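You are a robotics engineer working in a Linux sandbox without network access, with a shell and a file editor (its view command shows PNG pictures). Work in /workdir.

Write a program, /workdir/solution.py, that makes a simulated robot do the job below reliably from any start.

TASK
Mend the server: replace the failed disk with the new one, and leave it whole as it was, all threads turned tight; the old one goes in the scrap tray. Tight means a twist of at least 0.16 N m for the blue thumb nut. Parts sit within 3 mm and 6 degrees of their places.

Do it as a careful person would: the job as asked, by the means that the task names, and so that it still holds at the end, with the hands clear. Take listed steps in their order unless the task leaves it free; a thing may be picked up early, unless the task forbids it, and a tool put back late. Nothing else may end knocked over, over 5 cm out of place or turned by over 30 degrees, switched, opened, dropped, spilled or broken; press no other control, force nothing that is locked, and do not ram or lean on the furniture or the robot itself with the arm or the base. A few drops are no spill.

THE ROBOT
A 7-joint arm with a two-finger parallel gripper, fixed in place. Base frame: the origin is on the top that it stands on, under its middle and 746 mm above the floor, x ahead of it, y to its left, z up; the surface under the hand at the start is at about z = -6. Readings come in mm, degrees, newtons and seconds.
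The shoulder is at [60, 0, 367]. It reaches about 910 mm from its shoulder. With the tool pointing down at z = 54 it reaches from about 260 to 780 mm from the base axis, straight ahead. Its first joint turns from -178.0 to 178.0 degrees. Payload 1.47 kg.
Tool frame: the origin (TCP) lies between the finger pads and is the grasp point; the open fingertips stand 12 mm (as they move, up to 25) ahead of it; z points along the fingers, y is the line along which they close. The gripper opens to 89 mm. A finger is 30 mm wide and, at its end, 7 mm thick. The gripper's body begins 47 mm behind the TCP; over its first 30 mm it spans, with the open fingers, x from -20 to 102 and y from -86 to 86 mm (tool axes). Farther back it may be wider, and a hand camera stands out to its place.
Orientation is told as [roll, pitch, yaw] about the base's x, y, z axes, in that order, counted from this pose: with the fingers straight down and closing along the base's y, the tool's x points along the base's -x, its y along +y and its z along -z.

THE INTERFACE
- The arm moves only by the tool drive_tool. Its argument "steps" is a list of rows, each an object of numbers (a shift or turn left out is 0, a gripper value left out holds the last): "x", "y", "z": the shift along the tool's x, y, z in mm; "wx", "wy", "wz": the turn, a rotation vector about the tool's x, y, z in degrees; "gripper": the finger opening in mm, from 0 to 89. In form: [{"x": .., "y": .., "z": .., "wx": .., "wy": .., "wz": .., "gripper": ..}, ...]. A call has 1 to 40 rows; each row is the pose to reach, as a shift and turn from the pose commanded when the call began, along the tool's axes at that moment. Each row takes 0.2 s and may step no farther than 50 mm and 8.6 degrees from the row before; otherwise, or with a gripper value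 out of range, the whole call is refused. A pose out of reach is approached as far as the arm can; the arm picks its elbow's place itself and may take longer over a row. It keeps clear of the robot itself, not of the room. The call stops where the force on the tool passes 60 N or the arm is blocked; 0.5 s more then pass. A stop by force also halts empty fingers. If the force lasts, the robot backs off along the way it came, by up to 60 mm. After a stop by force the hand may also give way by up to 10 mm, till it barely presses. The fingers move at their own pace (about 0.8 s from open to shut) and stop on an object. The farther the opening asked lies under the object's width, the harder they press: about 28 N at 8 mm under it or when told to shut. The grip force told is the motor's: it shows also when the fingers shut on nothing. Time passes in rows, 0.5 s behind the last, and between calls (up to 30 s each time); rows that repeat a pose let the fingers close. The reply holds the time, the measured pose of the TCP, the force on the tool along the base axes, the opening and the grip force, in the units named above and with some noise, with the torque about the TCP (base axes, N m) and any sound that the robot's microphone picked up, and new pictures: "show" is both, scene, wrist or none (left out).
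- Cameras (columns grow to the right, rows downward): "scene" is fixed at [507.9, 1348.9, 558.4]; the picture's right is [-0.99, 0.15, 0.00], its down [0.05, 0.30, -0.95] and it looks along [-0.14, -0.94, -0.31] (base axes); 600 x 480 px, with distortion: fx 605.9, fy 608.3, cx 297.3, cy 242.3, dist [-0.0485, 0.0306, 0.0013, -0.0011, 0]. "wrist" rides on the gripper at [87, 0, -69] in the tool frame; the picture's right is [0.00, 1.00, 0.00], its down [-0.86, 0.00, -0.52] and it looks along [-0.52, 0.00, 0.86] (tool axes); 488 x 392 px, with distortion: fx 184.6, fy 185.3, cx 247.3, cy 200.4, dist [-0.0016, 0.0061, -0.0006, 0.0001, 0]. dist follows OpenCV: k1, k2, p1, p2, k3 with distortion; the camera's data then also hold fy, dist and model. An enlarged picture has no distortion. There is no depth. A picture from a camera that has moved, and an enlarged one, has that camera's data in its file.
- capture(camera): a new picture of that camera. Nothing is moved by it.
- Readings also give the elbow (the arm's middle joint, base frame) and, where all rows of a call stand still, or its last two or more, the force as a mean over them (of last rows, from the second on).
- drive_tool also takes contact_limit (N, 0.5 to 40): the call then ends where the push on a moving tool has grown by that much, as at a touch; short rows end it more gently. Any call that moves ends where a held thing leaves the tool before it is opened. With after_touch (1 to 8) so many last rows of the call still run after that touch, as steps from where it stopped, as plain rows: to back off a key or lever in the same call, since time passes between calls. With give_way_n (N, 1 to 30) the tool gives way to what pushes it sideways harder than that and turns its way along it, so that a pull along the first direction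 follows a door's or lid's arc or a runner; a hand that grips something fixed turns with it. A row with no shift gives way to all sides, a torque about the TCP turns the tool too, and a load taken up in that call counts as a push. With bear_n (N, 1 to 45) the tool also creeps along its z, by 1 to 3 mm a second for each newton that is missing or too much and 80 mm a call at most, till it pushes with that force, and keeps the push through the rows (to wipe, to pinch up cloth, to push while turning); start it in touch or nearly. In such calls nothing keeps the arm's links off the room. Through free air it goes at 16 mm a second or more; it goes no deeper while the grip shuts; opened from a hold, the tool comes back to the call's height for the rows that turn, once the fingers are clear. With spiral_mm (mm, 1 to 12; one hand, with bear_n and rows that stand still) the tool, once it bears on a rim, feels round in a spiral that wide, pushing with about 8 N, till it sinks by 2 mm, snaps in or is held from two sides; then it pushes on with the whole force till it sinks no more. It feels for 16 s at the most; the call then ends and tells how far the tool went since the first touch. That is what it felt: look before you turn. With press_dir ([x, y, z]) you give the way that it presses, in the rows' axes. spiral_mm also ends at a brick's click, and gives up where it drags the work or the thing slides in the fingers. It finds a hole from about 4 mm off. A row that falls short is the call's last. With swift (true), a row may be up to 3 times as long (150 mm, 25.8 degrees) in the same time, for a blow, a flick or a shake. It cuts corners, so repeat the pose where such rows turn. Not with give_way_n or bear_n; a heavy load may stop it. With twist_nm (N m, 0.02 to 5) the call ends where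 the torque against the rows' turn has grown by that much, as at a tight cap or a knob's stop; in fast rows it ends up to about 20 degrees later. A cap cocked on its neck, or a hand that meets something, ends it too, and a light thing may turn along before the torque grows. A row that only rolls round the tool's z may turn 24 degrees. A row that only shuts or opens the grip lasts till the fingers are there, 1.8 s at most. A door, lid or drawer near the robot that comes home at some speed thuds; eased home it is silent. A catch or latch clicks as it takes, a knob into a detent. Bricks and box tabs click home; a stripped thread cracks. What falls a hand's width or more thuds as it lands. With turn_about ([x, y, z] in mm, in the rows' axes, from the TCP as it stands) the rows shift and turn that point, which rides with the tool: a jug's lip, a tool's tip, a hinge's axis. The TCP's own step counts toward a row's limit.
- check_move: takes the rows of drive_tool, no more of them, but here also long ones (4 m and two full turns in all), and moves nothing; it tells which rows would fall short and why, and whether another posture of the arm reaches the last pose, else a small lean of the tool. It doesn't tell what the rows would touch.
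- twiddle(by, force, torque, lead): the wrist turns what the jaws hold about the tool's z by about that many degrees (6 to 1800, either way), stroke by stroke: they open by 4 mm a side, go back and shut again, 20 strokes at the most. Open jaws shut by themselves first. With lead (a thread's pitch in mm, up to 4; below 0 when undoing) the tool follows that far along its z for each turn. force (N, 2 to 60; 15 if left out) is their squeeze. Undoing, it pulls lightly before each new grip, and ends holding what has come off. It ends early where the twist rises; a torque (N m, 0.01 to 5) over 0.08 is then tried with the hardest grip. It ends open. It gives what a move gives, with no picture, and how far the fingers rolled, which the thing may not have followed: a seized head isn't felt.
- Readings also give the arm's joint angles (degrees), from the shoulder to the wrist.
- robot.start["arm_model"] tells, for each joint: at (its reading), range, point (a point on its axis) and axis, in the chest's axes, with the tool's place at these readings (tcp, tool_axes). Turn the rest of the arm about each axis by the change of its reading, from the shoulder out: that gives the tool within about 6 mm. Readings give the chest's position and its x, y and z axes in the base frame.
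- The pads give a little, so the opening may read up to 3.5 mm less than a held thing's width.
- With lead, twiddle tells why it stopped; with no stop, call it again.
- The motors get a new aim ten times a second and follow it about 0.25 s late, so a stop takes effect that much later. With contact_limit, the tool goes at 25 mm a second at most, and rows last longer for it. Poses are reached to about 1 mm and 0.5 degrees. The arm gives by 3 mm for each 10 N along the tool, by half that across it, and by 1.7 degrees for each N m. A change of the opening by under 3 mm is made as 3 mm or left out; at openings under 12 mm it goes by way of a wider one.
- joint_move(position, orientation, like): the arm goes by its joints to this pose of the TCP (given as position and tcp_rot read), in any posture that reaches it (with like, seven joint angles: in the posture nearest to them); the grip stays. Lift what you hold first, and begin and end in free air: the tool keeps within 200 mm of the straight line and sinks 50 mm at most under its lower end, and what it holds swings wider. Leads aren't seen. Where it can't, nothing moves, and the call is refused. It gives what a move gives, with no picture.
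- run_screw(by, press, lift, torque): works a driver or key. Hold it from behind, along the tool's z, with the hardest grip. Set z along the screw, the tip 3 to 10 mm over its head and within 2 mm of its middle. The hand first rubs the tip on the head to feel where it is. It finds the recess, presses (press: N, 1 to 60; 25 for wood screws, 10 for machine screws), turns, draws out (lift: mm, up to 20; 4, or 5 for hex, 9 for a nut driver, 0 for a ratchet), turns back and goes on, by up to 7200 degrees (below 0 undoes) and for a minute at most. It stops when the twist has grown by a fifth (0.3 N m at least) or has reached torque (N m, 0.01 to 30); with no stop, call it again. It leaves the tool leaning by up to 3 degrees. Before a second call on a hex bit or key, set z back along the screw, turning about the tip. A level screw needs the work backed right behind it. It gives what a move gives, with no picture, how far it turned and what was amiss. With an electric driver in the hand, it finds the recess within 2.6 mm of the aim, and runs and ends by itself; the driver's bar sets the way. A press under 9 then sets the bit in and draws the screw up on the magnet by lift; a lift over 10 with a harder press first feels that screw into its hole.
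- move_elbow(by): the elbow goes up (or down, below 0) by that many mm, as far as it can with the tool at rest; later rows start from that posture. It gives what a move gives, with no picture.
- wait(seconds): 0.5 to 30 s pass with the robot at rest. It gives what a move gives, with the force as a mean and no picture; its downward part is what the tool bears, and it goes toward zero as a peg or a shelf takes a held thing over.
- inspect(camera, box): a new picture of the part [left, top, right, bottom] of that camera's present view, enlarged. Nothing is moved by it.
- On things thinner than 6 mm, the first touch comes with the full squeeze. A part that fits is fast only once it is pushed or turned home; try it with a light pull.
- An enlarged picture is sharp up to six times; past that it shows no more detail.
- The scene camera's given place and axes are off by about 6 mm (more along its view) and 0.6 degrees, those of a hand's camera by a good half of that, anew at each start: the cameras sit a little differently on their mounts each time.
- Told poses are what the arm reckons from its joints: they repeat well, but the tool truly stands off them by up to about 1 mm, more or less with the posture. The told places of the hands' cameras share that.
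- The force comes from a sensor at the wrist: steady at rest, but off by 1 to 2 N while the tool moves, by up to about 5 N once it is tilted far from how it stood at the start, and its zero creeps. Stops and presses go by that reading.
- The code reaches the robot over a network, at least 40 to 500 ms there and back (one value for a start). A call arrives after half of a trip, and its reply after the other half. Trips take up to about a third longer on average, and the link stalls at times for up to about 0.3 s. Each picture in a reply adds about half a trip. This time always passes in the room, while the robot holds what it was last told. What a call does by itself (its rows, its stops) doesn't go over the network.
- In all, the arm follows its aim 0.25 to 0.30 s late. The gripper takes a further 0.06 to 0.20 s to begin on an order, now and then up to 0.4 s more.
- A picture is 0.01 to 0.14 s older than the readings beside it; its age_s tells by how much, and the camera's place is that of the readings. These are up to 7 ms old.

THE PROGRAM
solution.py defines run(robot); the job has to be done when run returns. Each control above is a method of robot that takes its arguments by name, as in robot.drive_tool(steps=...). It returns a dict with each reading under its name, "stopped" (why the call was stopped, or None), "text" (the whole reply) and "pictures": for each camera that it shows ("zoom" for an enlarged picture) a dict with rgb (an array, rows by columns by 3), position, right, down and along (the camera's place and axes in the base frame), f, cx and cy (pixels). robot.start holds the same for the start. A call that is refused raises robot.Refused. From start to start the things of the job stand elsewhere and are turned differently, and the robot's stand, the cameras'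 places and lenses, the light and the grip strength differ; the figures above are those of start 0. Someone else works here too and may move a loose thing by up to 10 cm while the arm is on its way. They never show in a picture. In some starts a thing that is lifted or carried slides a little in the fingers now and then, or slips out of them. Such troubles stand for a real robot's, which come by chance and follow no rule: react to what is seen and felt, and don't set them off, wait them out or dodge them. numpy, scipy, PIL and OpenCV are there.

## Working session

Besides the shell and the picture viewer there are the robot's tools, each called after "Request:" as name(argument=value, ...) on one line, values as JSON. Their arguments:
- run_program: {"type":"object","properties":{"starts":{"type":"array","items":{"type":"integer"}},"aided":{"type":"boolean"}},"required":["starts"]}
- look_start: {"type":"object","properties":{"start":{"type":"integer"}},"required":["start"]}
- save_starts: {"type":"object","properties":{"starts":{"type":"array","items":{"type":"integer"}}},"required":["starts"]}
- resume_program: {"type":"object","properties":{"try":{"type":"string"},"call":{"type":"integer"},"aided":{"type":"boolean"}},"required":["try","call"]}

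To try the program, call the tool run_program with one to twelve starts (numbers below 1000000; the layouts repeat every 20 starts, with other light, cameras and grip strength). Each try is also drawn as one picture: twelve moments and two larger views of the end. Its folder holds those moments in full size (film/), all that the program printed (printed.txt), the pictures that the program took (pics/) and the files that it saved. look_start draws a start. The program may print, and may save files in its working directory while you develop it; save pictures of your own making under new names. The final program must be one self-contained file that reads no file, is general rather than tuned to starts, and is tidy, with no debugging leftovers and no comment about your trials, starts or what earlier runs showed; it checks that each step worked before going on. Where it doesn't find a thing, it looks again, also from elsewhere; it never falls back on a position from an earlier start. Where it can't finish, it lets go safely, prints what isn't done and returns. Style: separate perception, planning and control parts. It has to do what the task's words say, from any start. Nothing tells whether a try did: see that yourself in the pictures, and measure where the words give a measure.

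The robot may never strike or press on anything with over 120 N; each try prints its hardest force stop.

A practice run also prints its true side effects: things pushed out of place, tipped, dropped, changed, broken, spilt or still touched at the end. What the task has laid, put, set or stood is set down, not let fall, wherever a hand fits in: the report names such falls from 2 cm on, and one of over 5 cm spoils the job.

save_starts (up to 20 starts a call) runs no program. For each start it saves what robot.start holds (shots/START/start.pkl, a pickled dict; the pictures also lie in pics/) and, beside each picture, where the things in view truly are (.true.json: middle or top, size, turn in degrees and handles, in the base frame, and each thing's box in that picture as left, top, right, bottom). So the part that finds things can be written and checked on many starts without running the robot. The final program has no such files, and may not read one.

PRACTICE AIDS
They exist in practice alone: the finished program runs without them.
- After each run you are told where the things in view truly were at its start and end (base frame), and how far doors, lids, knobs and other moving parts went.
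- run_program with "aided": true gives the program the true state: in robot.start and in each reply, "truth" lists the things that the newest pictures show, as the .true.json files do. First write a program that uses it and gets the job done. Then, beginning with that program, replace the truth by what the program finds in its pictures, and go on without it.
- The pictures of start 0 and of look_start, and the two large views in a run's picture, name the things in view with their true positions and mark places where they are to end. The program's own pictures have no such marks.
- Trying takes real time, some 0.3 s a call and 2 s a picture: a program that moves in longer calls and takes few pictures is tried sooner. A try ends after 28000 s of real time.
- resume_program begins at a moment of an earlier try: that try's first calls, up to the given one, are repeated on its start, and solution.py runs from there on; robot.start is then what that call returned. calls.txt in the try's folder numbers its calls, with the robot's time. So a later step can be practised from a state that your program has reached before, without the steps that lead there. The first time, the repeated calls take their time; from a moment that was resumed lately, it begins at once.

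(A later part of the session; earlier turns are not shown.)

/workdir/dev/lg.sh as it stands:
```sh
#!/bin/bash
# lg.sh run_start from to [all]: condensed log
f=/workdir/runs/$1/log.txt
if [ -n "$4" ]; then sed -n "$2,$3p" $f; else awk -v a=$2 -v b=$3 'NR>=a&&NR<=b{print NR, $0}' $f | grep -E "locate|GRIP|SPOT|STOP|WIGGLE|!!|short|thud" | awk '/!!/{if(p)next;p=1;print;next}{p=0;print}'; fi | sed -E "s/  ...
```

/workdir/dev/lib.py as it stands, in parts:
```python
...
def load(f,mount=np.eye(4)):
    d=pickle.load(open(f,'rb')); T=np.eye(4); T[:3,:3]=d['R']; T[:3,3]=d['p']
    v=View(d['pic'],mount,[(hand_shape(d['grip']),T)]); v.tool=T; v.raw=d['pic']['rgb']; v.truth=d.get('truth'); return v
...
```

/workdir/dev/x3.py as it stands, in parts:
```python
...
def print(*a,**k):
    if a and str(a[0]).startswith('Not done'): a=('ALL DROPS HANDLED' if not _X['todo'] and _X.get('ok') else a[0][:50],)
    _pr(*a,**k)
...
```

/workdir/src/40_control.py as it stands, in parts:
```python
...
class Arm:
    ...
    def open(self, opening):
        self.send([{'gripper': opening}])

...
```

```bash
cd /workdir && cat src/00_head.py src/40_control.py
```

```text
"""Mend the server: open it, swap the failed disk for the new one, and close it again.

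The file has five parts: geometry, the shapes of the things, perception, planning and
control.  Lengths are in mm and angles in degrees; a pose is a 4 x 4 matrix.
"""
from collections import namedtuple
from itertools import combinations, product

import cv2
import numpy as np
from scipy.optimize import least_squares
from scipy.spatial.transform import Rotation


class Trouble(Exception):
    """A step did not work out; it may be tried again."""


# ======================================================================================
# Geometry
# ======================================================================================

def pose(x=0.0, y=0.0, z=0.0, rx=0.0, ry=0.0, rz=0.0):
    """The pose with this shift and this rotation vector."""
    result = np.eye(4)
    result[:3, :3] = Rotation.from_rotvec([rx, ry, rz], degrees=True).as_matrix()
    result[:3, 3] = x, y, z
    return result


def poses(steps):
    """Many poses at once, from rows of a shift and a rotation vector."""
    result = np.tile(np.eye(4), (len(steps), 1, 1))
    result[:, :3, :3] = Rotation.from_rotvec(steps[:, 3:], degrees=True).as_matrix()
    result[:, :3, 3] = steps[:, :3]
    return result


def inverse(frame):
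    return np.linalg.inv(frame)


def offset(frame, other):
    """Shift and rotation vector that lead from one pose to the other, in the first one's axes."""
    step = inverse(frame) @ other
    return np.r_[step[:3, 3], Rotation.from_matrix(step[:3, :3]).as_rotvec(degrees=True)]


def carry(frame, points):
    """Points given in a frame, in the axes that the frame is given in."""
    return np.asarray(points, float) @ frame[:3, :3].T + frame[:3, 3]


def heading(frame):
    """Where the frame's x axis points, seen from above."""
    return np.degrees(np.arctan2(-frame[0, 1], frame[1, 1])) + (180 if frame[2, 2] < 0 else 0)


def bearing(vector):
    return np.degrees(np.arctan2(vector[1], vector[0]))


def lean(frame):
    """How far the frame's z axis is from pointing up."""
    return np.degrees(np.arccos(np.clip(frame[2, 2], -1, 1)))


def upright(frame):
    return pose(*frame[:3, 3], rz=heading(frame))


def raised(frame, by):
    return pose(z=by) @ frame


def wrap(angle, period=360.0):
    return (angle + period / 2) % period - period / 2


def unit(vectors):
    return vectors / (np.linalg.norm(vectors, axis=-1, keepdims=True) + 1e-12)


# ======================================================================================
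# Control: the arm, the cameras and the job
# ======================================================================================

class Arm:
    """Moves of the tool, each checked against the readings."""

    def __init__(self, robot):
        self.robot = robot
        self.sounds = []
        self.note(robot.start)
        self.aim = self.tool                 # the commanded pose, which rows are counted from

    def note(self, reply):
        self.reply = reply
        self.tool = pose(*reply['position'])
        self.tool[:3, :3] = Rotation.from_euler('xyz', reply['tcp_rot'], degrees=True).as_matrix() * (-1, 1, -1)
        self.opening = reply['grip_width']
        if reply.get('heard'):
            self.sounds.append(str(reply['heard']))

    def push(self):
        """The force against the fingers' direction."""
        return -np.dot(self.reply['force'], self.tool[:3, 2])

    def twist(self):
        """The torque against tightening."""
        return -np.dot(self.reply['torque'], self.tool[:3, 2])

    def rows(self, path):
        return [dict(zip(('x', 'y', 'z', 'wx', 'wy', 'wz'), offset(self.aim, tool).tolist())) for tool in path]

    def send(self, rows, **limits):
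        """Run rows.  True if they ended at the touch or twist that was asked for."""
        self.note(self.robot.drive_tool(steps=rows, **limits))
        self.aim = self.aim @ pose(*(rows[-1].get(key, 0) for key in ('x', 'y', 'z', 'wx', 'wy', 'wz')))
        stopped, miss = self.reply['stopped'], abs(offset(self.aim, self.tool))
        if stopped:
            self.aim = self.tool
            if 'asked' not in stopped.split(';')[0]:
                raise Trouble(stopped.split(';')[0])
        elif miss[:3].max() > 5 + 0.5 * np.linalg.norm(self.reply['force']) or miss[3:].max() > 5:
            self.aim = self.tool
            raise Trouble('the arm fell short of its aim')
        return bool(stopped)

    def follow(self, path, opening=None, **limits):
        """Go through poses, a row for each."""
        while path:
            turned = np.cumsum([np.linalg.norm(offset(a, b)[3:]) for a, b in zip([self.aim] + path, path[:40])])
            count = max(1, int((turned < 172).sum()))
            rows = self.rows(path[:count])
            if opening is not None:
                rows[0]['gripper'] = opening
            if self.send(rows, **limits):
                return True
            path = path[count:]
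        return False

    def route(self, stops, step, eased=True):
        """Poses by way of these stops, along which the wrist never turns through its limit."""
        path, start, wrist = [], self.aim, -self.reply['joint angles'][6]
        wrist += wrap(heading(start) - bearing(start[:2, 3]) - wrist)
        for end in stops:
            swing = wrap(bearing(end[:2, 3]) - bearing(start[:2, 3]))
            spin = wrap(heading(end) - heading(start))
            if abs(spin) > 5:
                spin = wrap(wrist + spin - swing) - wrist + swing
            path += glide(start, end, spin, step, eased)
            start, wrist = end, wrist + spin - swing
        return path

    def move(self, *stops, step=40, opening=None):
        self.follow(self.route(stops, step), opening)

    def feel(self, target, limit, step=5):
        """Go straight toward a pose.  True if a touch of this many newtons ended the move."""
        return self.follow(self.route([target], step, eased=False), contact_limit=limit)

    def trim(self, within=0.5):
        """Take out what the tool still misses of its aim."""
        target = self.aim
        for _ in range(3):
            miss = offset(self.tool, target)
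            if np.hypot(*miss[:2]) < within and abs(miss[2]) < 2 * within and abs(miss[3:]).max() < within:
                break
            self.follow([self.aim @ pose(*0.7 * miss)])
            self.aim = target

    def wiggle(self, radius, force):
        """Bear down and circle a little, which helps a part over a lip."""
        shares = np.linspace(0, 1, 21)[1:]
        circle = radius * np.sin(np.pi * shares) * np.exp(6j * np.pi * shares)
        rows = [{'x': point.real, 'y': point.imag, 'wz': 0.5 * np.sin(10 * np.pi * share)}
                for point, share in zip(circle, shares)]
        self.note(self.robot.drive_tool(steps=rows, bear_n=force))
        self.aim = self.tool

    def twisted(self):
        """Whether the elbow has drifted far to one side."""
        joints = self.reply['joint angles']
        return abs(joints[2]) > 30 or abs(joints[4]) > 25

    def untwist(self):
        """Bring the elbow back over the line from the shoulder to the hand."""
        away = bearing(self.tool[:2, 3])
        like = [away, 0, 0, 110, 0, 70, wrap(away - heading(self.tool))]
        self.note(self.robot.joint_move(position=self.reply['position'], orientation=self.reply['tcp_rot'],
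                                        like=[float(angle) for angle in like]))
        self.aim = self.tool

    def reaches(self, path):
        return 'every row is in reach' in self.robot.check_move(steps=self.rows(path))['text']

    def open(self, opening):
        self.send([{'gripper': opening}])

    def shut(self, width):
        """Grip something of this width."""
        self.send([{'gripper': width - 12 if width >= 24 else 0}])
        self.check_width(width)

    def holds(self, width):
        return abs(self.opening - width + 0.5) <= 3.5

    def check_width(self, width):
        if not self.holds(width):
            raise Trouble(f'the fingers are {self.opening:.0f} mm apart, not {width:.0f}')

    @staticmethod
    def roll_rows(angle, step, sink=0.0, depth=0.0):
        """Rows that roll the tool about its z (clockwise from above) while it sinks from a depth."""
        count = int(np.ceil(abs(angle) / step))
        return [{'wz': angle * k / count, 'z': depth + sink * k / count} for k in range(1, count + 1)]


class Cameras:
    """Undistorted pictures, enlarged to what matters."""

    def __init__(self, robot, arm):
        self.robot, self.arm = robot, arm
        self.wide = View(robot.start['pictures']['wrist'])
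        self.on_tool = inverse(arm.tool) @ self.wide.told
        self.mount = np.eye(4)

    def enlarge(self, camera, box):
        return self.robot.inspect(camera=camera, box=[int(edge) for edge in box])['pictures']['zoom']

    def scene(self):
        height, width = self.robot.start['pictures']['scene']['rgb'].shape[:2]
        return View(self.enlarge('scene', (0, 0, width - 1, height - 1)))

    def wrist(self, points=None, screens=()):
        """The hand camera's view of these points, or its whole view."""
        size = np.array(self.wide.rgb.shape[1::-1]) - 1.0
        low, high = 0 * size, size
        if points is not None:
            self.wide.camera = self.arm.tool @ self.on_tool @ self.mount
            pixels = self.wide.project(points).clip(0, size)
            low, high = pixels.min(0), pixels.max(0)
        span = size * max(((high - low) / size).max(), 1 / 6)
        corner = ((low + high - span) / 2).clip(0, size - span)
        view = View(self.enlarge('wrist', np.r_[corner, corner + span]), self.mount, screens)
        view.screens.append((hand_shape(self.arm.opening, whole=False), self.tool_of(view)))
        return view

    def tool_of(self, view):
        return view.told @ inverse(self.on_tool)
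```

```bash
cd /workdir && cat dev/debug.py; cat runs/027_start15/printed.txt | cut -c1-200; grep -n FORCED runs/027_start15/log.txt; grep -n "row 6" runs/027_start15/log.txt runs/027_start15/calls.txt | cut -c1-300
```

```text
# ---------------------------------------------------------------- dev only
import pickle as _pk, time as _tm, traceback as _tb
np.set_printoptions(suppress=True, precision=2, linewidth=200)
_G = dict(job=None, n=0, depth=0, rec=[])
def _log(*a):
    j=_G['job']; t=j.arm.reply['time_s'] if j else 0
    with open('log.txt','a') as f: print(f'{t:7.1f}',*a,file=f)
def _rel(p):
    j=_G['job']; c=j.server.place if j and j.server.place is not None else np.eye(4)
    q=inverse(c)@p; return np.r_[q[:3,3].round(1),wrap(heading(q)).round(1),lean(q).round(1)]
def _wrap(cls,name,after=None,before=None):
    f=getattr(cls,name)
    def g(self,*a,**k):
        if before: before(self,*a,**k)
        try: r=f(self,*a,**k)
        except Exception as e:
            if after: after(self,repr(e),*a,**k)
            raise
        if after: after(self,r,*a,**k)
        return r
    setattr(cls,name,g)
def _sent(s,r,rows,**k):
    q=s.reply; _log('    send',len(rows),{a:round(float(b),1) for a,b in rows[-1].items() if abs(b)>.3},k or '','->',_rel(s.tool),'F',q['force'],'Tz',q['torque'][2],'g',q['grip_width'],'j',*[round(a) for a in q['joint angles']],(q['stopped'] or '').replace('stopped in row','STOP').replace('the force on the tool changed by as much as was asked','touch').replace('the torque grew by the amount asked','twist').split(';')[0][:70],q.get('heard',''))
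_wrap(Arm,'send',_sent)
_wrap(Arm,'wiggle',lambda s,r,*a:(_sent(s,r,[{'WIGGLE':1}]),_log('   ',r or '',s.reply['text'].split('chest axes')[-1][60:300].replace('\n','|'))))
_wrap(Arm,'untwist',lambda s,r,*a:_sent(s,r,[{'UNTWIST':1}]))
_wrap(Job,'__init__',lambda s,r,*a:_G.update(job=s))
for _n in [n for n in vars(Job) if not n.startswith('_') and n not in('things','level','seat_of','note_server','view_of','camera_for','ceiling','tool_for','steps','attempt','travel','roll_back','vantage_points','landmark','parts','holds','blocks','goes_well','note','ground','over_server','is_seated','height_over','turns_undone','resting_places','sight','sink','straighten','sight_mounted','obstacles','looks_of','look_down_on','haunts','overhead','stays','free_spot','choose_grip','grips_for')]:
    _wrap(Job,_n,lambda s,r,*a,_n=_n,**k:_log(' !!',_n,r) if isinstance(r,str) else None,lambda s,*a,_n=_n,**k:_log(' >',_n,*[x.name for x in a if isinstance(x,Thing)]))
def _gd(g): return f"w{g.width} {'plain' if g.plain else 'OTHER'} at {g.tool[:3,3].round()} z {g.tool[:3,2].round(2)} x {g.tool[:3,0].round(2)}"
_wrap(Job,'choose_grip',lambda s,r,p,*a:_log('  GRIP',p.name,r if not isinstance(r,Grip) else _gd(r),_rel(p.place)))
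_wrap(Job,'free_spot',lambda s,r:_log('  SPOT',s.held.name,r if isinstance(r,str) else _rel(r)))
def _reach(self,path):
    t=self.robot.check_move(steps=self.rows(path)); _log('check',t['text'][:200].replace('\n','|')); return 'every row is in reach' in t['text']
_reach0=Arm.reaches; Arm.reaches=_reach
def _enl(self,camera,box):
    r=self.robot.inspect(camera=camera,box=[int(e) for e in box]); p=r['pictures']['zoom']; _G['n']+=1; _G['truth']=r.get('truth')
    cv2.imwrite(f"v{_G['n']:03d}.png",p['rgb'][:,:,::-1]); p=dict(p); p['n']=_G['n']; return p
Cameras.enlarge=_enl
def _vi(s,r,picture,*a,**k): s.meta={a:b for a,b in picture.items() if a!='rgb'}
_wrap(View,'__init__',_vi)
def _name(shape):
    j=_G['job']
    for t in [j.server,j.mat,j.tray,j.hood,j.fan,j.bar,j.old,j.new]+j.nuts+j.good:
        if t.shape is shape: return t.name
    return 'hood' if shape.aliases else 'stud'
def _fitlog(fn):
    f=globals()[fn]
    def g(view,*a,**k):
        _G['depth']+=1; t=_tm.time()
        try: r=f(view,*a,**k)
        finally: _G['depth']-=1
        if fn=='locate_anywhere':
            nm=_name(a[0]); _log('   ',fn,f"v{view[0].meta['n']:03d}",nm,'sup %.2f'%r.support,'at',_rel(r.pose@pose(*a[0].middle())),'%.1fs'%(_tm.time()-t))
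            with open('hunts.pkl','ab') as o: _pk.dump(dict(name=nm,scatter=_G['scatter'],pose=r.pose,support=r.support,truth=_G.get('truth'),server=_G['job'].server.place,places={t.name:t.place for t in _G['job'].things()+[_G['job'].mat]},
                views=[dict(meta=v.meta,camera=v.camera,screens=[(s.solids,p) for s,p in v.screens if s is not a[0]]) for v in view]),o)
        elif not _G['depth']:
            nm=_name(a[0]) if isinstance(a[0],Shape) else 'hood'; rest=a[1:] if isinstance(a[0],Shape) else a
            _log('   ',fn,f"v{view.meta['n']:03d}",nm,'sup %.2f'%r.support,'at',_rel(r.pose),'d',offset(rest[0][0] if isinstance(rest[0],list) else rest[0],r.pose),'%.1fs'%(_tm.time()-t))
            rec=dict(fn=fn,meta=view.meta,camera=view.camera,name=nm,args=rest,kw=k,pose=r.pose,support=r.support,server=_G['job'].server.place,held=getattr(_G['job'].held,'name',None),truth=_G.get('truth'),
                screens=[(s.solids,p) for s,p in view.screens if s is not a[0]])
            with open('fits.pkl','ab') as o: _pk.dump(rec,o)
        return r
    globals()[fn]=g
for _n in ('locate','locate_hood','locate_held','locate_among','locate_anywhere'):
    if _n in globals(): _fitlog(_n)
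_sc=scatter
def scatter(shape,*a,**k):
    _G['scatter']=(a,k); return _sc(shape,*a,**k)
_cal=calibrate
def calibrate(*a):
    r=_cal(*a); _log('calibrate',offset(np.eye(4),r[0]),offset(np.eye(4),upright(r[1])),lean(r[1]),r[2]); return r
_run=run
def run(robot):
    try: _run(robot)
    except Exception: _log(_tb.format_exc()); print(_tb.format_exc()[-600:])
    _log('end'); print('t',_G['job'].arm.reply['time_s'])
Trouble: FORCED clamp bar.
Trouble: stopped in row 6: the force on the tool passed its limit at 276 N (the readings are from after the stop).
Trouble: the clamp bar is not to be seen.
Trouble: there is no way to grip the clamp bar.
Trouble: there is no way to grip the clamp bar.
Not done: take off the clamp bar; find the failed 
t 691.1
264:  382.4  !! park Trouble('FORCED clamp bar')
265:  382.4  !! take_off Trouble('FORCED clamp bar')
```

```bash
cd /workdir && grep -n "def hand_shape" -A32 src/10_shapes.py; grep -n "def fingertip" -A6 src/10_shapes.py
```

```text
258:def hand_shape(opening, whole=True):
259-    """Fingers, knuckles and body in the tool's frame; the whole hand also has wrist and camera."""
260-    shape, tip = Shape(), fingertip(opening)
261-    inner, outer = opening / 2, 59 + opening / 3
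262-    for side in (-1, 1):
263-        shape.box(0, side * (inner + 6.5), FINGER_WIDTH, 13, tip - 55, tip)
264-        shape.box(0, side * (inner + outer) / 2, 36, outer - inner, -95, tip - 44)
265-    shape.box(0, 0, 68, 112, -95, -47)
266-    if whole:
267-        shape.box(-10, 0, 104, 112, -215, -80)
268-        shape.box(0, 0, 200, 130, -310, -215)
269-        shape.box(72, 0, 76, 36, -138, -58)
270-    return shape
271-
272-
273-def fingertip(opening):
274-    """How far the fingertips stand ahead of the TCP."""
275-    return float(np.interp(opening, (36, 48, 70, 89), (24, 23, 18, 12)))
276-
277-
273:def fingertip(opening):
274-    """How far the fingertips stand ahead of the TCP."""
275-    return float(np.interp(opening, (36, 48, 70, 89), (24, 23, 18, 12)))
276-
277-
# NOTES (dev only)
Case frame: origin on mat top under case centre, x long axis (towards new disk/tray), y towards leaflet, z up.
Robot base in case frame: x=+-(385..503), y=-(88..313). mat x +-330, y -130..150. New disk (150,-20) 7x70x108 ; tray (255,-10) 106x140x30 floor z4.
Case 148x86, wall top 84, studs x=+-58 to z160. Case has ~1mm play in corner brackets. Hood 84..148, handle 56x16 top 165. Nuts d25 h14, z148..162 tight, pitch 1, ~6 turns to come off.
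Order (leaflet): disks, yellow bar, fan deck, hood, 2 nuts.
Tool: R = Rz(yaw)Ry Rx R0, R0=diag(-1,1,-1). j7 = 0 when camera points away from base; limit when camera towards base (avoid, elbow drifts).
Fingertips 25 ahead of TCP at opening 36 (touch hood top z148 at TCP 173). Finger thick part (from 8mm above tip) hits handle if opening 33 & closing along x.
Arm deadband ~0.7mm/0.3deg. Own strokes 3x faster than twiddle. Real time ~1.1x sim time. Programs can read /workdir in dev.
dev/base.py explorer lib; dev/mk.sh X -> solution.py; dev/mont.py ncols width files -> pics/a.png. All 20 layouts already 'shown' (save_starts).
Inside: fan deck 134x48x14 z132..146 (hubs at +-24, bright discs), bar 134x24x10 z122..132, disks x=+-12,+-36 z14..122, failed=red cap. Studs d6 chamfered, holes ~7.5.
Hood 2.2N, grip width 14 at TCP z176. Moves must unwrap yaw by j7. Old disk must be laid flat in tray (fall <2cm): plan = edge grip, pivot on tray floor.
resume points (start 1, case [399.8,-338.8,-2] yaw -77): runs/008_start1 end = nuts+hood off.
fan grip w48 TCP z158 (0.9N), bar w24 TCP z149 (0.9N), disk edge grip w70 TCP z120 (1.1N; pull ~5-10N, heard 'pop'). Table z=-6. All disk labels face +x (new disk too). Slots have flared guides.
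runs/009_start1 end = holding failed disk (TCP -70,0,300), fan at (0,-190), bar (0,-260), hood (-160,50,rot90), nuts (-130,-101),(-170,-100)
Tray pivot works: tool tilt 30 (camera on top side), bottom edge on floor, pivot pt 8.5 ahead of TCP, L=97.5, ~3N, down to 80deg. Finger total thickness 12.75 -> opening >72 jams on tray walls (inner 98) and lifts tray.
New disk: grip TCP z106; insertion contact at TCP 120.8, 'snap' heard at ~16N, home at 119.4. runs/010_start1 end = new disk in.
Start 1 has random slips (hood slipped out once at lift). Bar/fan go on studs fine with 1mm offset. runs/011_start1 call 429 = bar+fan back, hood just gripped on mat.
Without hood, nut slid down the stud w/o engaging thread.
Replays (resume) are NOT deterministic unless cached; slips seen right at lift-off (fan, hood stayed near place).
```

```bash
cd /workdir && dev/lg.sh 027_start15 255 300 all; ls runs/027_start15 | head -30; ls runs | tail -30
```

```text
 373 send 4 {z: -10.0} {cl: 10} -> [-0 0 158 0 179] F [0, 0, 0] g 24 j -28 15 24 130 -10 36 -8 
 376 send 9 {z: -40.7} {cl: 10} -> [-0 0 198 0 179] F [0, -0, 0] g 24 j -29 10 25 129 -6 42 -11 
 376 > check_hold
 376 held v040 clamp bar sup 1.00 at [-0 0 172 -0 0] 0.1s
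 376 > park
 376 SPOT clamp bar [-145 -109 0 -0 0]
 378 send 3 {z: -16.3} -> [-0 -0 215 -0 179] F [0, 0, 0] g 24 j -29 8 26 128 -5 45 -12 
 380 send 7 {x: -136, y: 104, wy: -0, wz: -0.7} -> [-137 -103 214 0 179] F [0, 0, 0] g 40 j -39 -6 14 144 2 42 -39 thud
 382 send 1 {gripper: 12.1} -> [-136 -102 214 0 179] F [0, 0, 0] g 12 j -39 -6 14 144 2 42 -39 
 382 !! park Trouble(FORCED clamp bar)
 382 !! take_off Trouble(FORCED clamp bar)
 382 > recover
 385 send 1 {gripper: 20.0} -> [-136 -102 214 0 179] F [0, 0, 0] g 19 j -39 -6 14 144 2 42 -39 
 386 send 6 {z: -30.0} {cl: 10} -> [-136 -103 244 0 179] F [0, -0, 0] g 19 j -39 -10 14 142 3 48 -40 
 386 > retrieve clamp bar
 386 > find clamp bar
 386 > hunt clamp bar
 386 > look_round clamp bar
 388 send 5 {x: -0, z: -76.3} -> [-137 -103 319 0 179] F [0, -0, 0] g 19 j -41 -16 15 134 4 62 -41 
 390 send 5 {x: 97, y: -19, z: -10, wy: -0, wz: 26.1} -> [-39 -83 330 -25 179] F [-0, -0, 0] g 88 j -39 -2 23 118 1 64 -3 
 392 send 5 {x: -143, y: -12, z: 2, wx: 0, wy: 19, wz: -2.0} -> [-164 -9 329 -23 161 ] F [0, -0, 0] g 88 j -19 -49 4 162 6 49 -7 
 394 send 7 {x: 16, y: 219, z: 5, wx: -6, wy: -13, wz: 28.9} -> [-236 -217 330 -53 174] F [0, 0, 0] g 88 j -36 -17 -11 135 -3 57 -3 
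 394 anywhere v041 clamp bar sup 0.83 at [-91 -69 6 -1 1] 62.7s
 394 > look_round clamp bar
 418 send 9 {x: 1, y: -297, wx: 1, wy: -5, wz: -33.7} -> [2 -39 330 -19 179] F [-0, -0, 0] g 88 j -16 1 7 115 0 64 -1 
 420 send 6 {x: -166, y: -10, z: 0, wx: 0, wy: 22, wz: -1.6} -> [-151 25 330 -18 157] F [0, -0, 0] g 88 j -13 -53 6 164 8 46 -7 
 423 send 7 {x: 39, y: 218, z: 16, wx: -6, wy: -15, wz: 27.1} -> [-177 -195 329 -45 173] F [0, 0, 0] g 88 j -32 -15 -7 133 -1 55 -4 
 423 anywhere v044 clamp bar sup 0.49 at [-91 -67 3 178 13] 31.6s
 423 > look_round clamp bar
 437 send 10 {x: 99, y: -338, z: 10, wx: 6, wy: 10, wz: -30.3} -> [135 -30 330 -14 163] F [0, -0, -0] g 88 j -13 14 10 105 -3 45 2 
 439 send 4 {x: -94, z: -28, wy: 14.4} -> [38 -5 330 -14 149 ] F [-0, -0, -0] g 88 j -13 -11 10 141 6 19 -5 
 441 send 7 {x: 58, y: 197, z: 35, wx: -6, wy: -16, wz: 16.1} -> [55 -213 330 -32 165] F [0, 0, 0] g 88 j -23 15 0 102 1 49 -3 
 441 anywhere v047 clamp bar sup 0.41 at [-49 -50 -2 -120 86] 22.8s
 441 > look_round clamp bar
 465 send 13 {x: -362, y: -343, z: -94, wx: 5, wy: -14, wz: -50.1} -> [-78 277 331 18 178] F [0, -0, 0] g 88 j 2 -16 30 130 8 65 -3 
 466 send 4 {x: -77, y: -24, z: 1, wy: 9, wz: -3.7} -> [-159 275 330 21 171] F [0, -0, -0] g 88 j 11 -41 25 151 19 60 -10 
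 469 send 7 {x: -59, y: 223, z: -9, wx: -4, wy: -4, wz: 35.7} -> [-133 45 330 -14 176 ] F [0, -0, 0] g 88 j -14 -34 10 147 6 62 -6 
 469 anywhere v050 clamp bar sup 0.56 at [-196 11 20 -150 77] 30.9s
 469 > look_round clamp bar
 494 send 3 {x: 25, y: -9, z: 1, wy: -5, wz: -1.4} -> [-104 48 330 -12 178] F [0, -0, 0] g 88 j -14 -24 11 138 5 66 -5 
 495 send 3 {x: -39, y: -35, z: 0, wy: 4, wz: -5.5} -> [-135 92 330 -7 177] F [0, -0, 0] g 88 j -9 -36 13 148 8 64 -7 
 498 send 8 {x: -90, y: 243, z: -4, wx: -1, wy: -2, wz: 41.1} -> [-257 -137 330 -48 179] F [0, 0, 0] g 88 j -35 -30 -7 144 -4 66 -3 
 498 anywhere v053 clamp bar sup 0.30 at [-197 9 20 91 81] 14.8s
 498 > look_round clamp bar
 512 send 5 {x: -11, y: 89, wx: 0, wy: -6, wz: 14.0} -> [-332 -188 330 -62 173] F [0, -0, 0] g 88 j -42 -22 -15 136 -6 72 -2 
 513 send 4 {x: -11, y: -90, z: 1, wx: -1, wy: -2, wz: -14.0} -> [-256 -136 330 -48 170] F [0, 0, 0] g 88 j -34 -21 -7 136 -3 74 -3 
calls.txt
film
film.png
fits.pkl
hunts.pkl
log.txt
pics
printed.txt
solution.py
v001.png
v002.png
v003.png
v004.png
v005.png
v006.png
v007.png
v008.png
v009.png
v010.png
v011.png
v012.png
v013.png
v014.png
v015.png
v016.png
v017.png
v018.png
v019.png
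v020.png
v021.png
023_start2
023_start3
023_start4
023_start5
023_start6
023_start7
023_start8
023_start9
024_start0
025_start0
025_start1
025_start2
026_start10
026_start3
026_start4
026_start5
026_start6
026_start7
026_start8
026_start9
027_start11
027_start12
027_start13
027_start14
027_start15
027_start16
027_start17
027_start18
027_start19
027_start20
```

```bash
cd /workdir && dev/lg.sh 027_start15 300 345 all | cut -c1-200
```

```text
 513 send 4 {x: -11, y: -90, z: 1, wx: -1, wy: -2, wz: -14.0} -> [-256 -136 330 -48 170] F [0, 0, 0] g 88 j -34 -21 -7 136 -3 74 -3 
 516 send 10 {x: -179, y: 318, z: 28, wx: 10, wy: -1, wz: 58.6} -> [-616 -213 330 -107 169] F [0, 0, 0] g 88 j -61 -11 -41 124 -8 76 -2 
 516 anywhere v056 clamp bar sup 0.47 at [-251 68 46 114 142 ] 38.5s
 516 > look_round clamp bar
 543 send 15 {x: -451, y: -359, z: 83, wx: -15, wy: 2, wz: -102.8} -> [-133 115 330 -3 173] F [0, 0, 0] g 88 j 19 -26 -8 140 -4 73 5 
 545 send 4 {x: -8, y: -78, z: 1, wx: -1, wy: -2, wz: -12.1} -> [-137 193 331 8 171 ] F [0, -0, 0] g 88 j 26 -23 -2 137 0 75 4 
 548 send 10 {x: -161, y: 306, z: 25, wx: 9, wy: -1, wz: 55.2} -> [-253 -134 330 -47 168] F [0, 0, 0] g 88 j -3 -24 -34 134 -13 78 7 
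 548 anywhere v059 clamp bar sup 0.33 at [-265 114 -7 0 178 ] 21.4s
 548 > look_round clamp bar
 565 send 8 {x: 284, y: 33, z: -54, wy: 19, wz: 2.9} -> [-82 -370 329 -50 171] F [-0, 0, 0] g 88 j -12 26 -38 90 20 62 -15 
 568 send 5 {x: -151, y: -1, z: -22, wy: 22.3} -> [-179 -251 330 -50 149] F [-0, -0, 0] g 88 j -10 -22 -36 147 -24 22 12 
 569 send 7 {x: 94, y: 211, z: 56, wx: -6, wy: -22, wz: 18.0} -> [-234 -378 329 -61 162] F [0, 1, 0] g 88 j -3 6 -55 118 10 42 -14 STOP 6: the force on the tool passed its limit at 276 N (th
 569 anywhere v062 clamp bar sup 0.57 at [-226 -150 -14 161 139] 34.1s
 569 > look_round clamp bar
 595 send 8 {x: -139, y: -203, z: -44, wx: 3, wy: -16, wz: -23.2} -> [-127 -152 332 -38 179] F [0, 0, 0] g 88 j 8 -12 -36 126 -7 63 3 
 597 send 4 {x: -106, y: -18, z: -1, wx: 0, wy: 13, wz: -2.8} -> [-199 -71 332 -35 166] F [0, -0, 0] g 88 j 0 -48 -25 155 -23 58 15 
 599 send 7 {x: -25, y: 221, z: -6, wx: -5, wy: -7, wz: 32.4} -> [-348 -239 331 -67 174] F [0, 0, 0] g 88 j -13 -32 -45 138 -25 62 13 
 599 anywhere v065 clamp bar sup 0.28 at [-205 -156 -7 -178 103 ] 24.0s
 599 !! hunt Trouble(the clamp bar is not to be seen)
 599 !! find Trouble(the clamp bar is not to be seen)
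 599 !! retrieve Trouble(the clamp bar is not to be seen)
 599 !! recover Trouble(the clamp bar is not to be seen)
 599 > recover
 617 send 1 {gripper: 89.0} -> [-348 -239 331 -67 174] F [0, 0, 0] g 88 j -13 -32 -45 138 -26 62 13 
 619 send 7 {z: -30.0} {cl: 10} -> [-350 -236 362 -67 174] F [0, -0, 0] g 88 j -13 -34 -42 135 -24 68 13 
 619 > retrieve clamp bar
 619 > find clamp bar
 619 > hunt clamp bar
 619 > look_round clamp bar
 622 send 10 {x: -28, y: -345, z: 27, wx: 1, wy: -6, wz: -42.2} -> [-39 -82 333 -25 178] F [0, -0, 0] g 88 j 16 -2 -32 118 -1 65 -1 
 624 send 5 {x: -143, y: -12, z: 2, wx: 0, wy: 19, wz: -2.0} -> [-164 -8 333 -23 161 ] F [0, -0, 0] g 88 j 7 -52 -20 160 -21 52 14 
 626 send 7 {x: 16, y: 219, z: 5, wx: -6, wy: -13, wz: 28.9} -> [-236 -216 332 -53 175 ] F [0, 0, 0] g 88 j -1 -24 -42 134 -18 60 9 
 626 anywhere v068 clamp bar sup 0.92 at [-91 -68 4 -1 2 ] 40.8s
 626 > look_round clamp bar
 653 send 9 {y: -298, wx: 1, wy: -5, wz: -33.8} -> [2 -36 334 -19 179] F [-0, -0, 0] g 88 j 19 1 -28 114 1 65 -2 
 655 send 6 {x: -165, y: -10, wx: 0, wy: 22, wz: -1.6} -> [-151 27 333 -17 157] F [-0, -0, 0] g 88 j 11 -55 -17 163 -20 49 15 
 657 send 7 {x: 38, y: 218, z: 15, wx: -6, wy: -15, wz: 27.1} -> [-176 -193 332 -45 174] F [0, 0, -0] g 88 j 5 -20 -40 132 -14 58 7 
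 657 anywhere v071 clamp bar sup 0.68 at [-91 -68 5 178 2 ] 14.4s
 672 send 8 {x: -14, y: -261, z: -1, wx: 1, wy: -6, wz: -30.0} -> [0 -0 333 -15 179] F [0, 0, 0] g 88 j 22 -2 -26 118 0 64 0 
 674 send 1 {UNTWIST: 1.0} -> [0 -0 333 -15 179] F [0, -0, 0] g 88 j -4 -2 -1 118 0 64 -1 
 676 send 6 {x: -70, y: 90, z: 120, wx: -0, wz: -15.4} -> [-91 -68 213 -0 179] F [0, -0, 0] g 35 j -9 -2 -8 140 0 42 -29 
 676 among v074 clamp bar sup 0.96 at [-91 -69 0 179 0] 0.7s
 676 > pick_up clamp bar
 676 > reach_for clamp bar
 676 > find clamp bar
 677 send 1 {y: 1, gripper: 36.0} -> [-91 -69 213 -0 179] F [0, 0, -0] g 35 j -9 -2 -8 140 0 42 -29 
```

```bash
cd /workdir && ls runs/027_start15/film; grep -n "56[5-9]\.\|57[0-2]\." runs/027_start15/calls.txt | cut -c1-400; cat dev/show.py; python3 - <<'E'
import json,glob
for f in sorted(glob.glob('shots/15/pics/*.true.json'))[:1]:
    for t in json.load(open(f)) if isinstance(json.load(open(f)),list) else json.load(open(f)).get('things',[]):
        print({k:v for k,v in t.items() if k!='box'})
E
```

```text
00_0s.png
01_24s.png
02_59s.png
03_85s.png
04_112s.png
05_142s.png
06_191s.png
07_244s.png
08_303s.png
09_376s.png
10_544s.png
11_691s.png
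241:241 565.6 s drive_tool
242:242 565.7 s inspect
243:243 568.1 s drive_tool
244:244 568.2 s inspect
245:245 569.9 s drive_tool
246:246 570.0 s inspect
# show.py ncols run:n,n,n run:n ...
exec(open('/workdir/dev/lib.py').read())
nc=int(sys.argv[1]); ims=[]
for a in sys.argv[2:]:
    run,ns=a.split(':'); run='runs/'+run; R=records(run)
    for n in map(int,ns.split(',')):
        rs=[r for r in R if r['meta']['n']==n]
        if not rs:
            ims.append(label(cv2.resize(cv2.imread(f'{run}/v{n:03d}.png'),None,fx=min(1.5,3.9/nc),fy=min(1.5,3.9/nc)),f'{run[5:]} v{n}')); continue
        best={}
        for r in rs:
            if r['name'] not in best or r['support']>best[r['name']]['support']: best[r['name']]=r
        im=None
        v=rview(rs[-1]); im=draw(v,[(SH[r['name']](),r['pose']) for r in best.values()],min(1.5,3.9/nc))
        ims.append(label(im,f"{run[5:]} v{n} "+' '.join(f"{r['name'][:6]} {r['support']:.2f}" for r in best.values())))
sheet(ims,nc)
{'name': 'silver hood', 'centre': [520.0, -34.0, 127.0], 'size': [148.0, 86.0, 81.0], 'yaw': -168.0, 'tilt': 0, 'foot_top_z': [86.0, 167.0]}
{'name': 'new disk', 'centre': [370.0, -47.0, 56.0], 'size': [7.0, 70.0, 108.0], 'yaw': -168.0, 'tilt': 0, 'foot_top_z': [2.0, 110.0]}
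{'name': 'blue thumb nut', 'centre': [577.0, -21.0, 158.0], 'size': [25.0, 25.0, 14.0], 'yaw': -168.0, 'tilt': 0, 'foot_top_z': [151.0, 165.0]}
{'name': 'blue thumb nut', 'centre': [464.0, -46.0, 158.0], 'size': [25.0, 25.0, 14.0], 'yaw': -62.0, 'tilt': 0, 'foot_top_z': [151.0, 165.0]}
{'name': 'scrap tray', 'top': [269.0, -79.0, 6.0], 'size': [98.0, 132.0], 'yaw': -168.0}
{'name': 'server leaflet', 'centre': [550.0, -342.0, 129.0], 'size': [420.0, 193.0, 265.0], 'yaw': -163.0, 'tilt': 0, 'foot_top_z': [-4.0, 262.0]}
{'name': 'scrap tray', 'centre': [269.0, -79.0, 17.0], 'size': [106.0, 140.0, 30.0], 'yaw': -168.0, 'tilt': 0, 'foot_top_z': [2.0, 32.0]}
```

View /workdir/runs/027_start15/film.png

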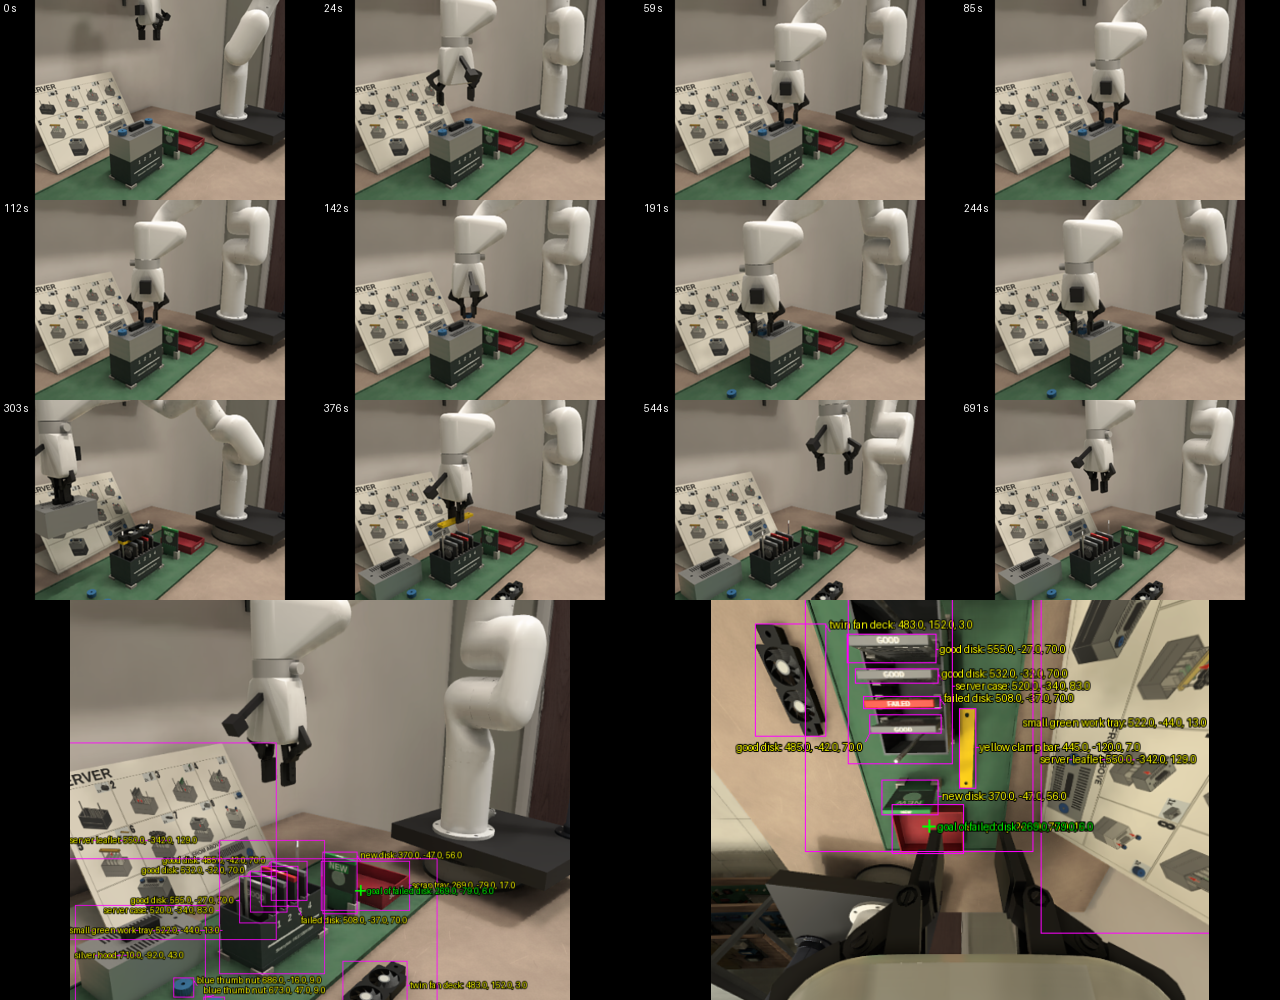

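```bash
cd /workdir && for s in 12 14 18 20; do echo == $s; cut -c1-120 runs/027_start$s/printed.txt; n=$(grep -n "fell short" runs/027_start$s/log.txt | head -1 | cut -d: -f1); dev/lg.sh 027_start$s $((n-9)) $((n)) all; done
```

```text
== 12
Trouble: stopped in row 17: the held thing left the tool.
Trouble: FORCED clamp bar.
Trouble: FORCED failed disk.
Trouble: FORCED new disk.
Trouble: the arm fell short of its aim.
Trouble: the arm fell short of its aim.
Trouble: the arm fell short of its aim.
Trouble: the arm fell short of its aim.
Trouble: the arm fell short of its aim.
Trouble: the arm fell short of its aim.
Not done: fit the new disk; put back the clamp bar
t 917.4
 903 send 10 {x: -11, z: 10.2} {cl: 4} -> [-170 263 18 0 132] F [-0, 0, 0] g 70 j 17 35 27 164 -145 69 176 STOP 7: touch 
 903 > let_go
 904 send 1 {gripper: 79.0} -> [-171 262 18 0 132] F [-0, 0, 0] g 79 j 17 35 26 164 -145 70 176 
 906 send 5 {z: -25.0} {cl: 8} -> [-188 262 35 0 132] F [0, 0, 0] g 79 j 15 31 32 168 -141 69 176 
 907 send 3 {x: 7, z: -31.7} -> [-207 262 62 0 132] F [-0, 0, 0] g 79 j 11 22 42 172 -134 65 176 
 907 among v119 new disk sup 0.92 at [-197 262 -2 0 89] 0.2s
 907 > reach_for new disk
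 907 > find new disk
 908 send 7 {x: 115, y: -0, z: -105.2} -> [-207 262 74 0 132] F [-0, 0, 0] g 79 j 10 16 44 174 -132 59 175 
 908 !! find Trouble(the arm fell short of its aim)
== 14
Trouble: FORCED clamp bar.
Trouble: the arm fell short of its aim.
Trouble: the arm fell short of its aim.
Trouble: the arm fell short of its aim.
Trouble: the arm fell short of its aim.
Not done: take off the clamp bar; find the failed 
t 462.9
 440 > lift
 442 send 4 {x: -5, y: 1, z: -8.6} {cl: 10} -> [-141 -111 41 1 149 ] F [-0, -0, -0] g 23 j 34 28 11 138 -13 47 16 
 444 send 7 {x: -16, y: 3, z: -27.5} {cl: 10} -> [-141 -111 73 1 148] F [0, -0, -0] g 23 j 33 22 12 139 -11 51 15 
 444 > check_hold
 444 held v050 clamp bar sup 0.96 at [-147 -114 53 -178 173] 0.1s
 444 > park
 444 SPOT clamp bar [-206 -280 62 180 90]
 447 send 9 {x: -97, y: 23, z: -167.7} -> [-142 -111 268 1 148] F [0, -0, -0] g 23 j 31 -6 14 133 -2 84 7 
 450 send 13 {x: -66, y: 165, z: 61, wx: 7, wy: 89, wz: 3.2} -> [-197 -225 269 -1 149] F [-0, -0, -1] g 23 j 49 -115 -59 181 -67 85 10 
 450 !! park Trouble(the arm fell short of its aim)
== 18
Trouble: FORCED hood.
Trouble: FORCED fan deck.
Trouble: FORCED failed disk.
Trouble: the arm fell short of its aim.
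Trouble: the arm fell short of its aim.
Trouble: the arm fell short of its aim.
Not done: scrap the failed disk; fit the new disk;
t 696.5
 646 > lift
 648 send 4 {x: 3, y: -0, z: -9.3} {cl: 40} -> [-206 -117 39 -17 157] F [-1, -0, -1] g 70 j -88 22 -10 148 110 19 -143 
 650 send 7 {x: 12, y: -1, z: -29.7} {cl: 10} -> [-206 -117 71 -17 157] F [-1, -0, -1] g 70 j -88 14 -10 152 100 17 -132 
 650 > check_hold
 650 held v079 failed disk sup 0.92 at [-260 -99 46 -17 83] 0.0s
 650 > park
 650 SPOT failed disk [-197 255 -1 -0 90 ]
 654 send 7 {x: 55, y: -6, z: -137.1} -> [-207 -117 219 -17 157] F [-1, 0, -1] g 70 j -101 -23 -5 163 32 29 -70 
 656 send 15 {x: -48, y: -375, z: -1, wx: 2, wy: -6, wz: -16.8} -> [-175 50 219 -9 160] F [-1, 0, -1] g 70 j -87 -56 18 180 35 41 -44 
 656 !! park Trouble(the arm fell short of its aim)
== 20
Trouble: FORCED clamp bar.
Trouble: FORCED new disk.
Trouble: the arm fell short of its aim.
Trouble: the new disk is not to be seen.
Trouble: the arm fell short of its aim.
Trouble: the arm fell short of its aim.
Trouble: the arm fell short of its aim.
Trouble: the arm fell short of its aim.
Trouble: the new disk is not to be seen.
Trouble: the arm fell short of its aim.
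Trouble: the arm fell short of its aim.
Trouble: the arm fell short of its aim.
Trouble: the arm fell short of its aim.
Trouble: the new disk is not to be seen.
Trouble: the arm fell short of its aim.
Not done: fit the new disk; put back the clamp bar
t 1014.9
 987 send 13 {x: 242, y: 262, z: -136, wy: 58, wz: 26.5} -> [-375 210 331 -19 150] F [0, 0, 0] g 88 j 83 -61 -4 161 18 100 47 
 988 send 15 {x: 243, y: 500, z: -136, wx: 10, wy: 33, wz: 49.1} -> [-375 210 331 -19 150] F [0, 0, 0] g 88 j 83 -61 -4 161 18 100 47 
 988 anywhere v121 new disk sup 0.00 at [-197 -387 53 94 0] 25.4s
 988 !! hunt Trouble(the new disk is not to be seen)
 988 !! find Trouble(the new disk is not to be seen)
 988 !! retrieve Trouble(the new disk is not to be seen)
 988 !! recover Trouble(the new disk is not to be seen)
 988 > withdraw
 1014 send 3 {x: -24, z: -43.5} -> [-375 210 347 -19 150] F [0, 0, 0] g 88 j 85 -61 -6 158 17 102 50 
 1014 !! withdraw Trouble(the arm fell short of its aim)
```

```bash
cd /workdir && cat > dev/fk.py <<'E'
import pickle,numpy as np
from scipy.spatial.transform import Rotation as R
np.set_printoptions(suppress=True,precision=1,linewidth=200)
M=pickle.load(open('/workdir/shots/0/start.pkl','rb'))['arm_model']
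def fk(q):
    T=np.eye(4); pts=[]
    for j,a in zip(M['joints'],q):
        p=np.array(j['point'],float); ax=np.array(j['axis'],float)
        pts.append((T@np.r_[p,1])[:3])
        S=np.eye(4); S[:3,:3]=R.from_rotvec(ax/np.linalg.norm(ax)*np.radians(a-j['at'])).as_matrix(); S[:3,3]=p-S[:3,:3]@p; T=T@S
    tool=np.eye(4); tool[:3,:3]=np.array(M['tool_axes']).T; tool[:3,3]=M['tcp']
    t=T@tool; t[2,3]+=366.8
    return t,np.array(pts)+(0,0,366.8)
if __name__=='__main__':
    print(M)
    for q in ([0,0,0,110,0,70,0],[0,0,0,180,0,0,0],[10,16,44,174,-132,59,175],[17,35,27,164,-145,69,176],[49,-115,-59,181,-67,85,10],[-87,-56,18,180,35,41,-44],[83,-61,-4,161,18,100,47]):
        t,p=fk(q); print(q,'tcp',t[:3,3],'z',t[:3,2].round(2),'elbow',p[3],'wrist',p[5],np.linalg.norm(p[5]-p[1]).round())
E
python3 dev/fk.py
```

```text
{'at': [43.76, -2.23, 7.27, 105.47, 0.32, 76.73, -129.02], 'range': [[-175.0, 175.0], [-116.0, 118.0], [-175.0, 175.0], [-3.0, 181.0], [-175.0, 175.0], [-95.0, 178.0], [-175.0, 175.0]], 'point': [[60.0, 0.0, 0.0], [60.0, 0.0, 0.0], [51.8, -7.9, 292.8], [84.8, 32.9, 294.8], [305.7, 305.9, 291.7], [305.7, 305.9, 291.7], [353.5, 364.9, 194.8]], 'axis': [[0.0, 0.0, 1.0], [-0.6916, 0.7223, 0.0], [-0.0281, -0.0269, 0.9992], [-0.7774, 0.629, -0.0049], [0.6132, 0.7559, -0.2293], [-0.7766, 0.63, 0.0004], [-0.0002, 0.0005, -1.0]], 'slides': [False, False, False, False, False, False, False], 'tcp': [353.5, 365.0, 45.0], 'tool_axes': [[-1.0, 0.0006, 0.0002], [0.0006, 1.0, 0.0005], [-0.0002, 0.0005, -1.0]]}Traceback (most recent call last):
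  File "/workdir/dev/fk.py", line 17, in <module>
    t,p=fk(q); print(q,'tcp',t[:3,3],'z',t[:3,2].round(2),'elbow',p[3],'wrist',p[5],np.linalg.norm(p[5]-p[1]).round())
        ~~^^^
  File "/workdir/dev/fk.py", line 7, in fk
    for j,a in zip(M['joints'],q):
                   ~^^^^^^^^^^
KeyError: 'joints'
```

```bash
cd /workdir && sed -i "s/for j,a in zip(M\['joints'\],q):/for j,a in zip([dict(point=p,axis=x,at=t) for p,x,t in zip(M['point'],M['axis'],M['at'])],q):/; s/^    print(M)$//" dev/fk.py && python3 dev/fk.py; grep -h "^.*check " runs/02[5-7]*/log.txt | grep -v "every row" | cut -c9-260 | sed -E 's/[0-9.]+/N/g' | sort | uniq -c | sort -rn | head
```

```text
[0, 0, 0, 110, 0, 70, 0] tcp [536.8  -0.1 368.8] z [ 0. -0. -1.] elbow [112.5  -0.  659.8] wrist [460.9  -0.  615.5] 472.0
[0, 0, 0, 180, 0, 0, 0] tcp [265.9  -0.   70.5] z [ 0.  0. -1.] elbow [112.5  -0.  659.8] wrist [190.   -0.  317.3] 139.0
[10, 16, 44, 174, -132, 59, 175] tcp [269.1 155.   72.6] z [ 0.7  0.1 -0.7] elbow [169.   56.2 638. ] wrist [142.  131.1 296. ] 170.0
[17, 35, 27, 164, -145, 69, 176] tcp [305.2 168.2  19. ] z [ 0.7  0.1 -0.7] elbow [250.4  83.1 580. ] wrist [177.  140.9 241.4] 222.0
[49, -115, -59, 181, -67, 85, 10] tcp [299.5  64.8 271.1] z [ 0.4  0.3 -0.9] elbow [ -87.7 -238.6  267.5] wrist [152.8 -55.4 446.2] 134.0
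[-87, -56, 18, 180, 35, 41, -44] tcp [ 143.7 -245.9  226.8] z [ 0.2 -0.3 -0.9] elbow [ 64.9 215.5 572.1] wrist [ 105.9 -108.   441.6] 139.0
[83, -61, -4, 161, 18, 100, 47] tcp [ -3.5 120.4 331. ] z [-0.4 -0.3 -0.9] elbow [  35.5 -229.6  554.7] wrist [ 91.  116.8 571.1] 237.0
      1 check would fall short: row N, N, N (row N: joint N at its end (N is at the shoulder); short by N mm and N degrees; no clear posture reaches the last pose from here; it does with the tool turned by [N
      1 check would fall short: row N, N, N (row N: joint N at its end (N is at the shoulder); short by N mm and N degrees; no clear posture reaches the last pose from here; it does with the tool turned by [-
      1 check would fall short: row N, N (row N: the arm would meet the robot's body; short by N mm and N degrees; another posture of the arm reaches the last pose)
      1 check would fall short: row N (row N: joint N at its end (N is at the shoulder); short by N mm and N degrees; another posture of the arm reaches the last pose)
```

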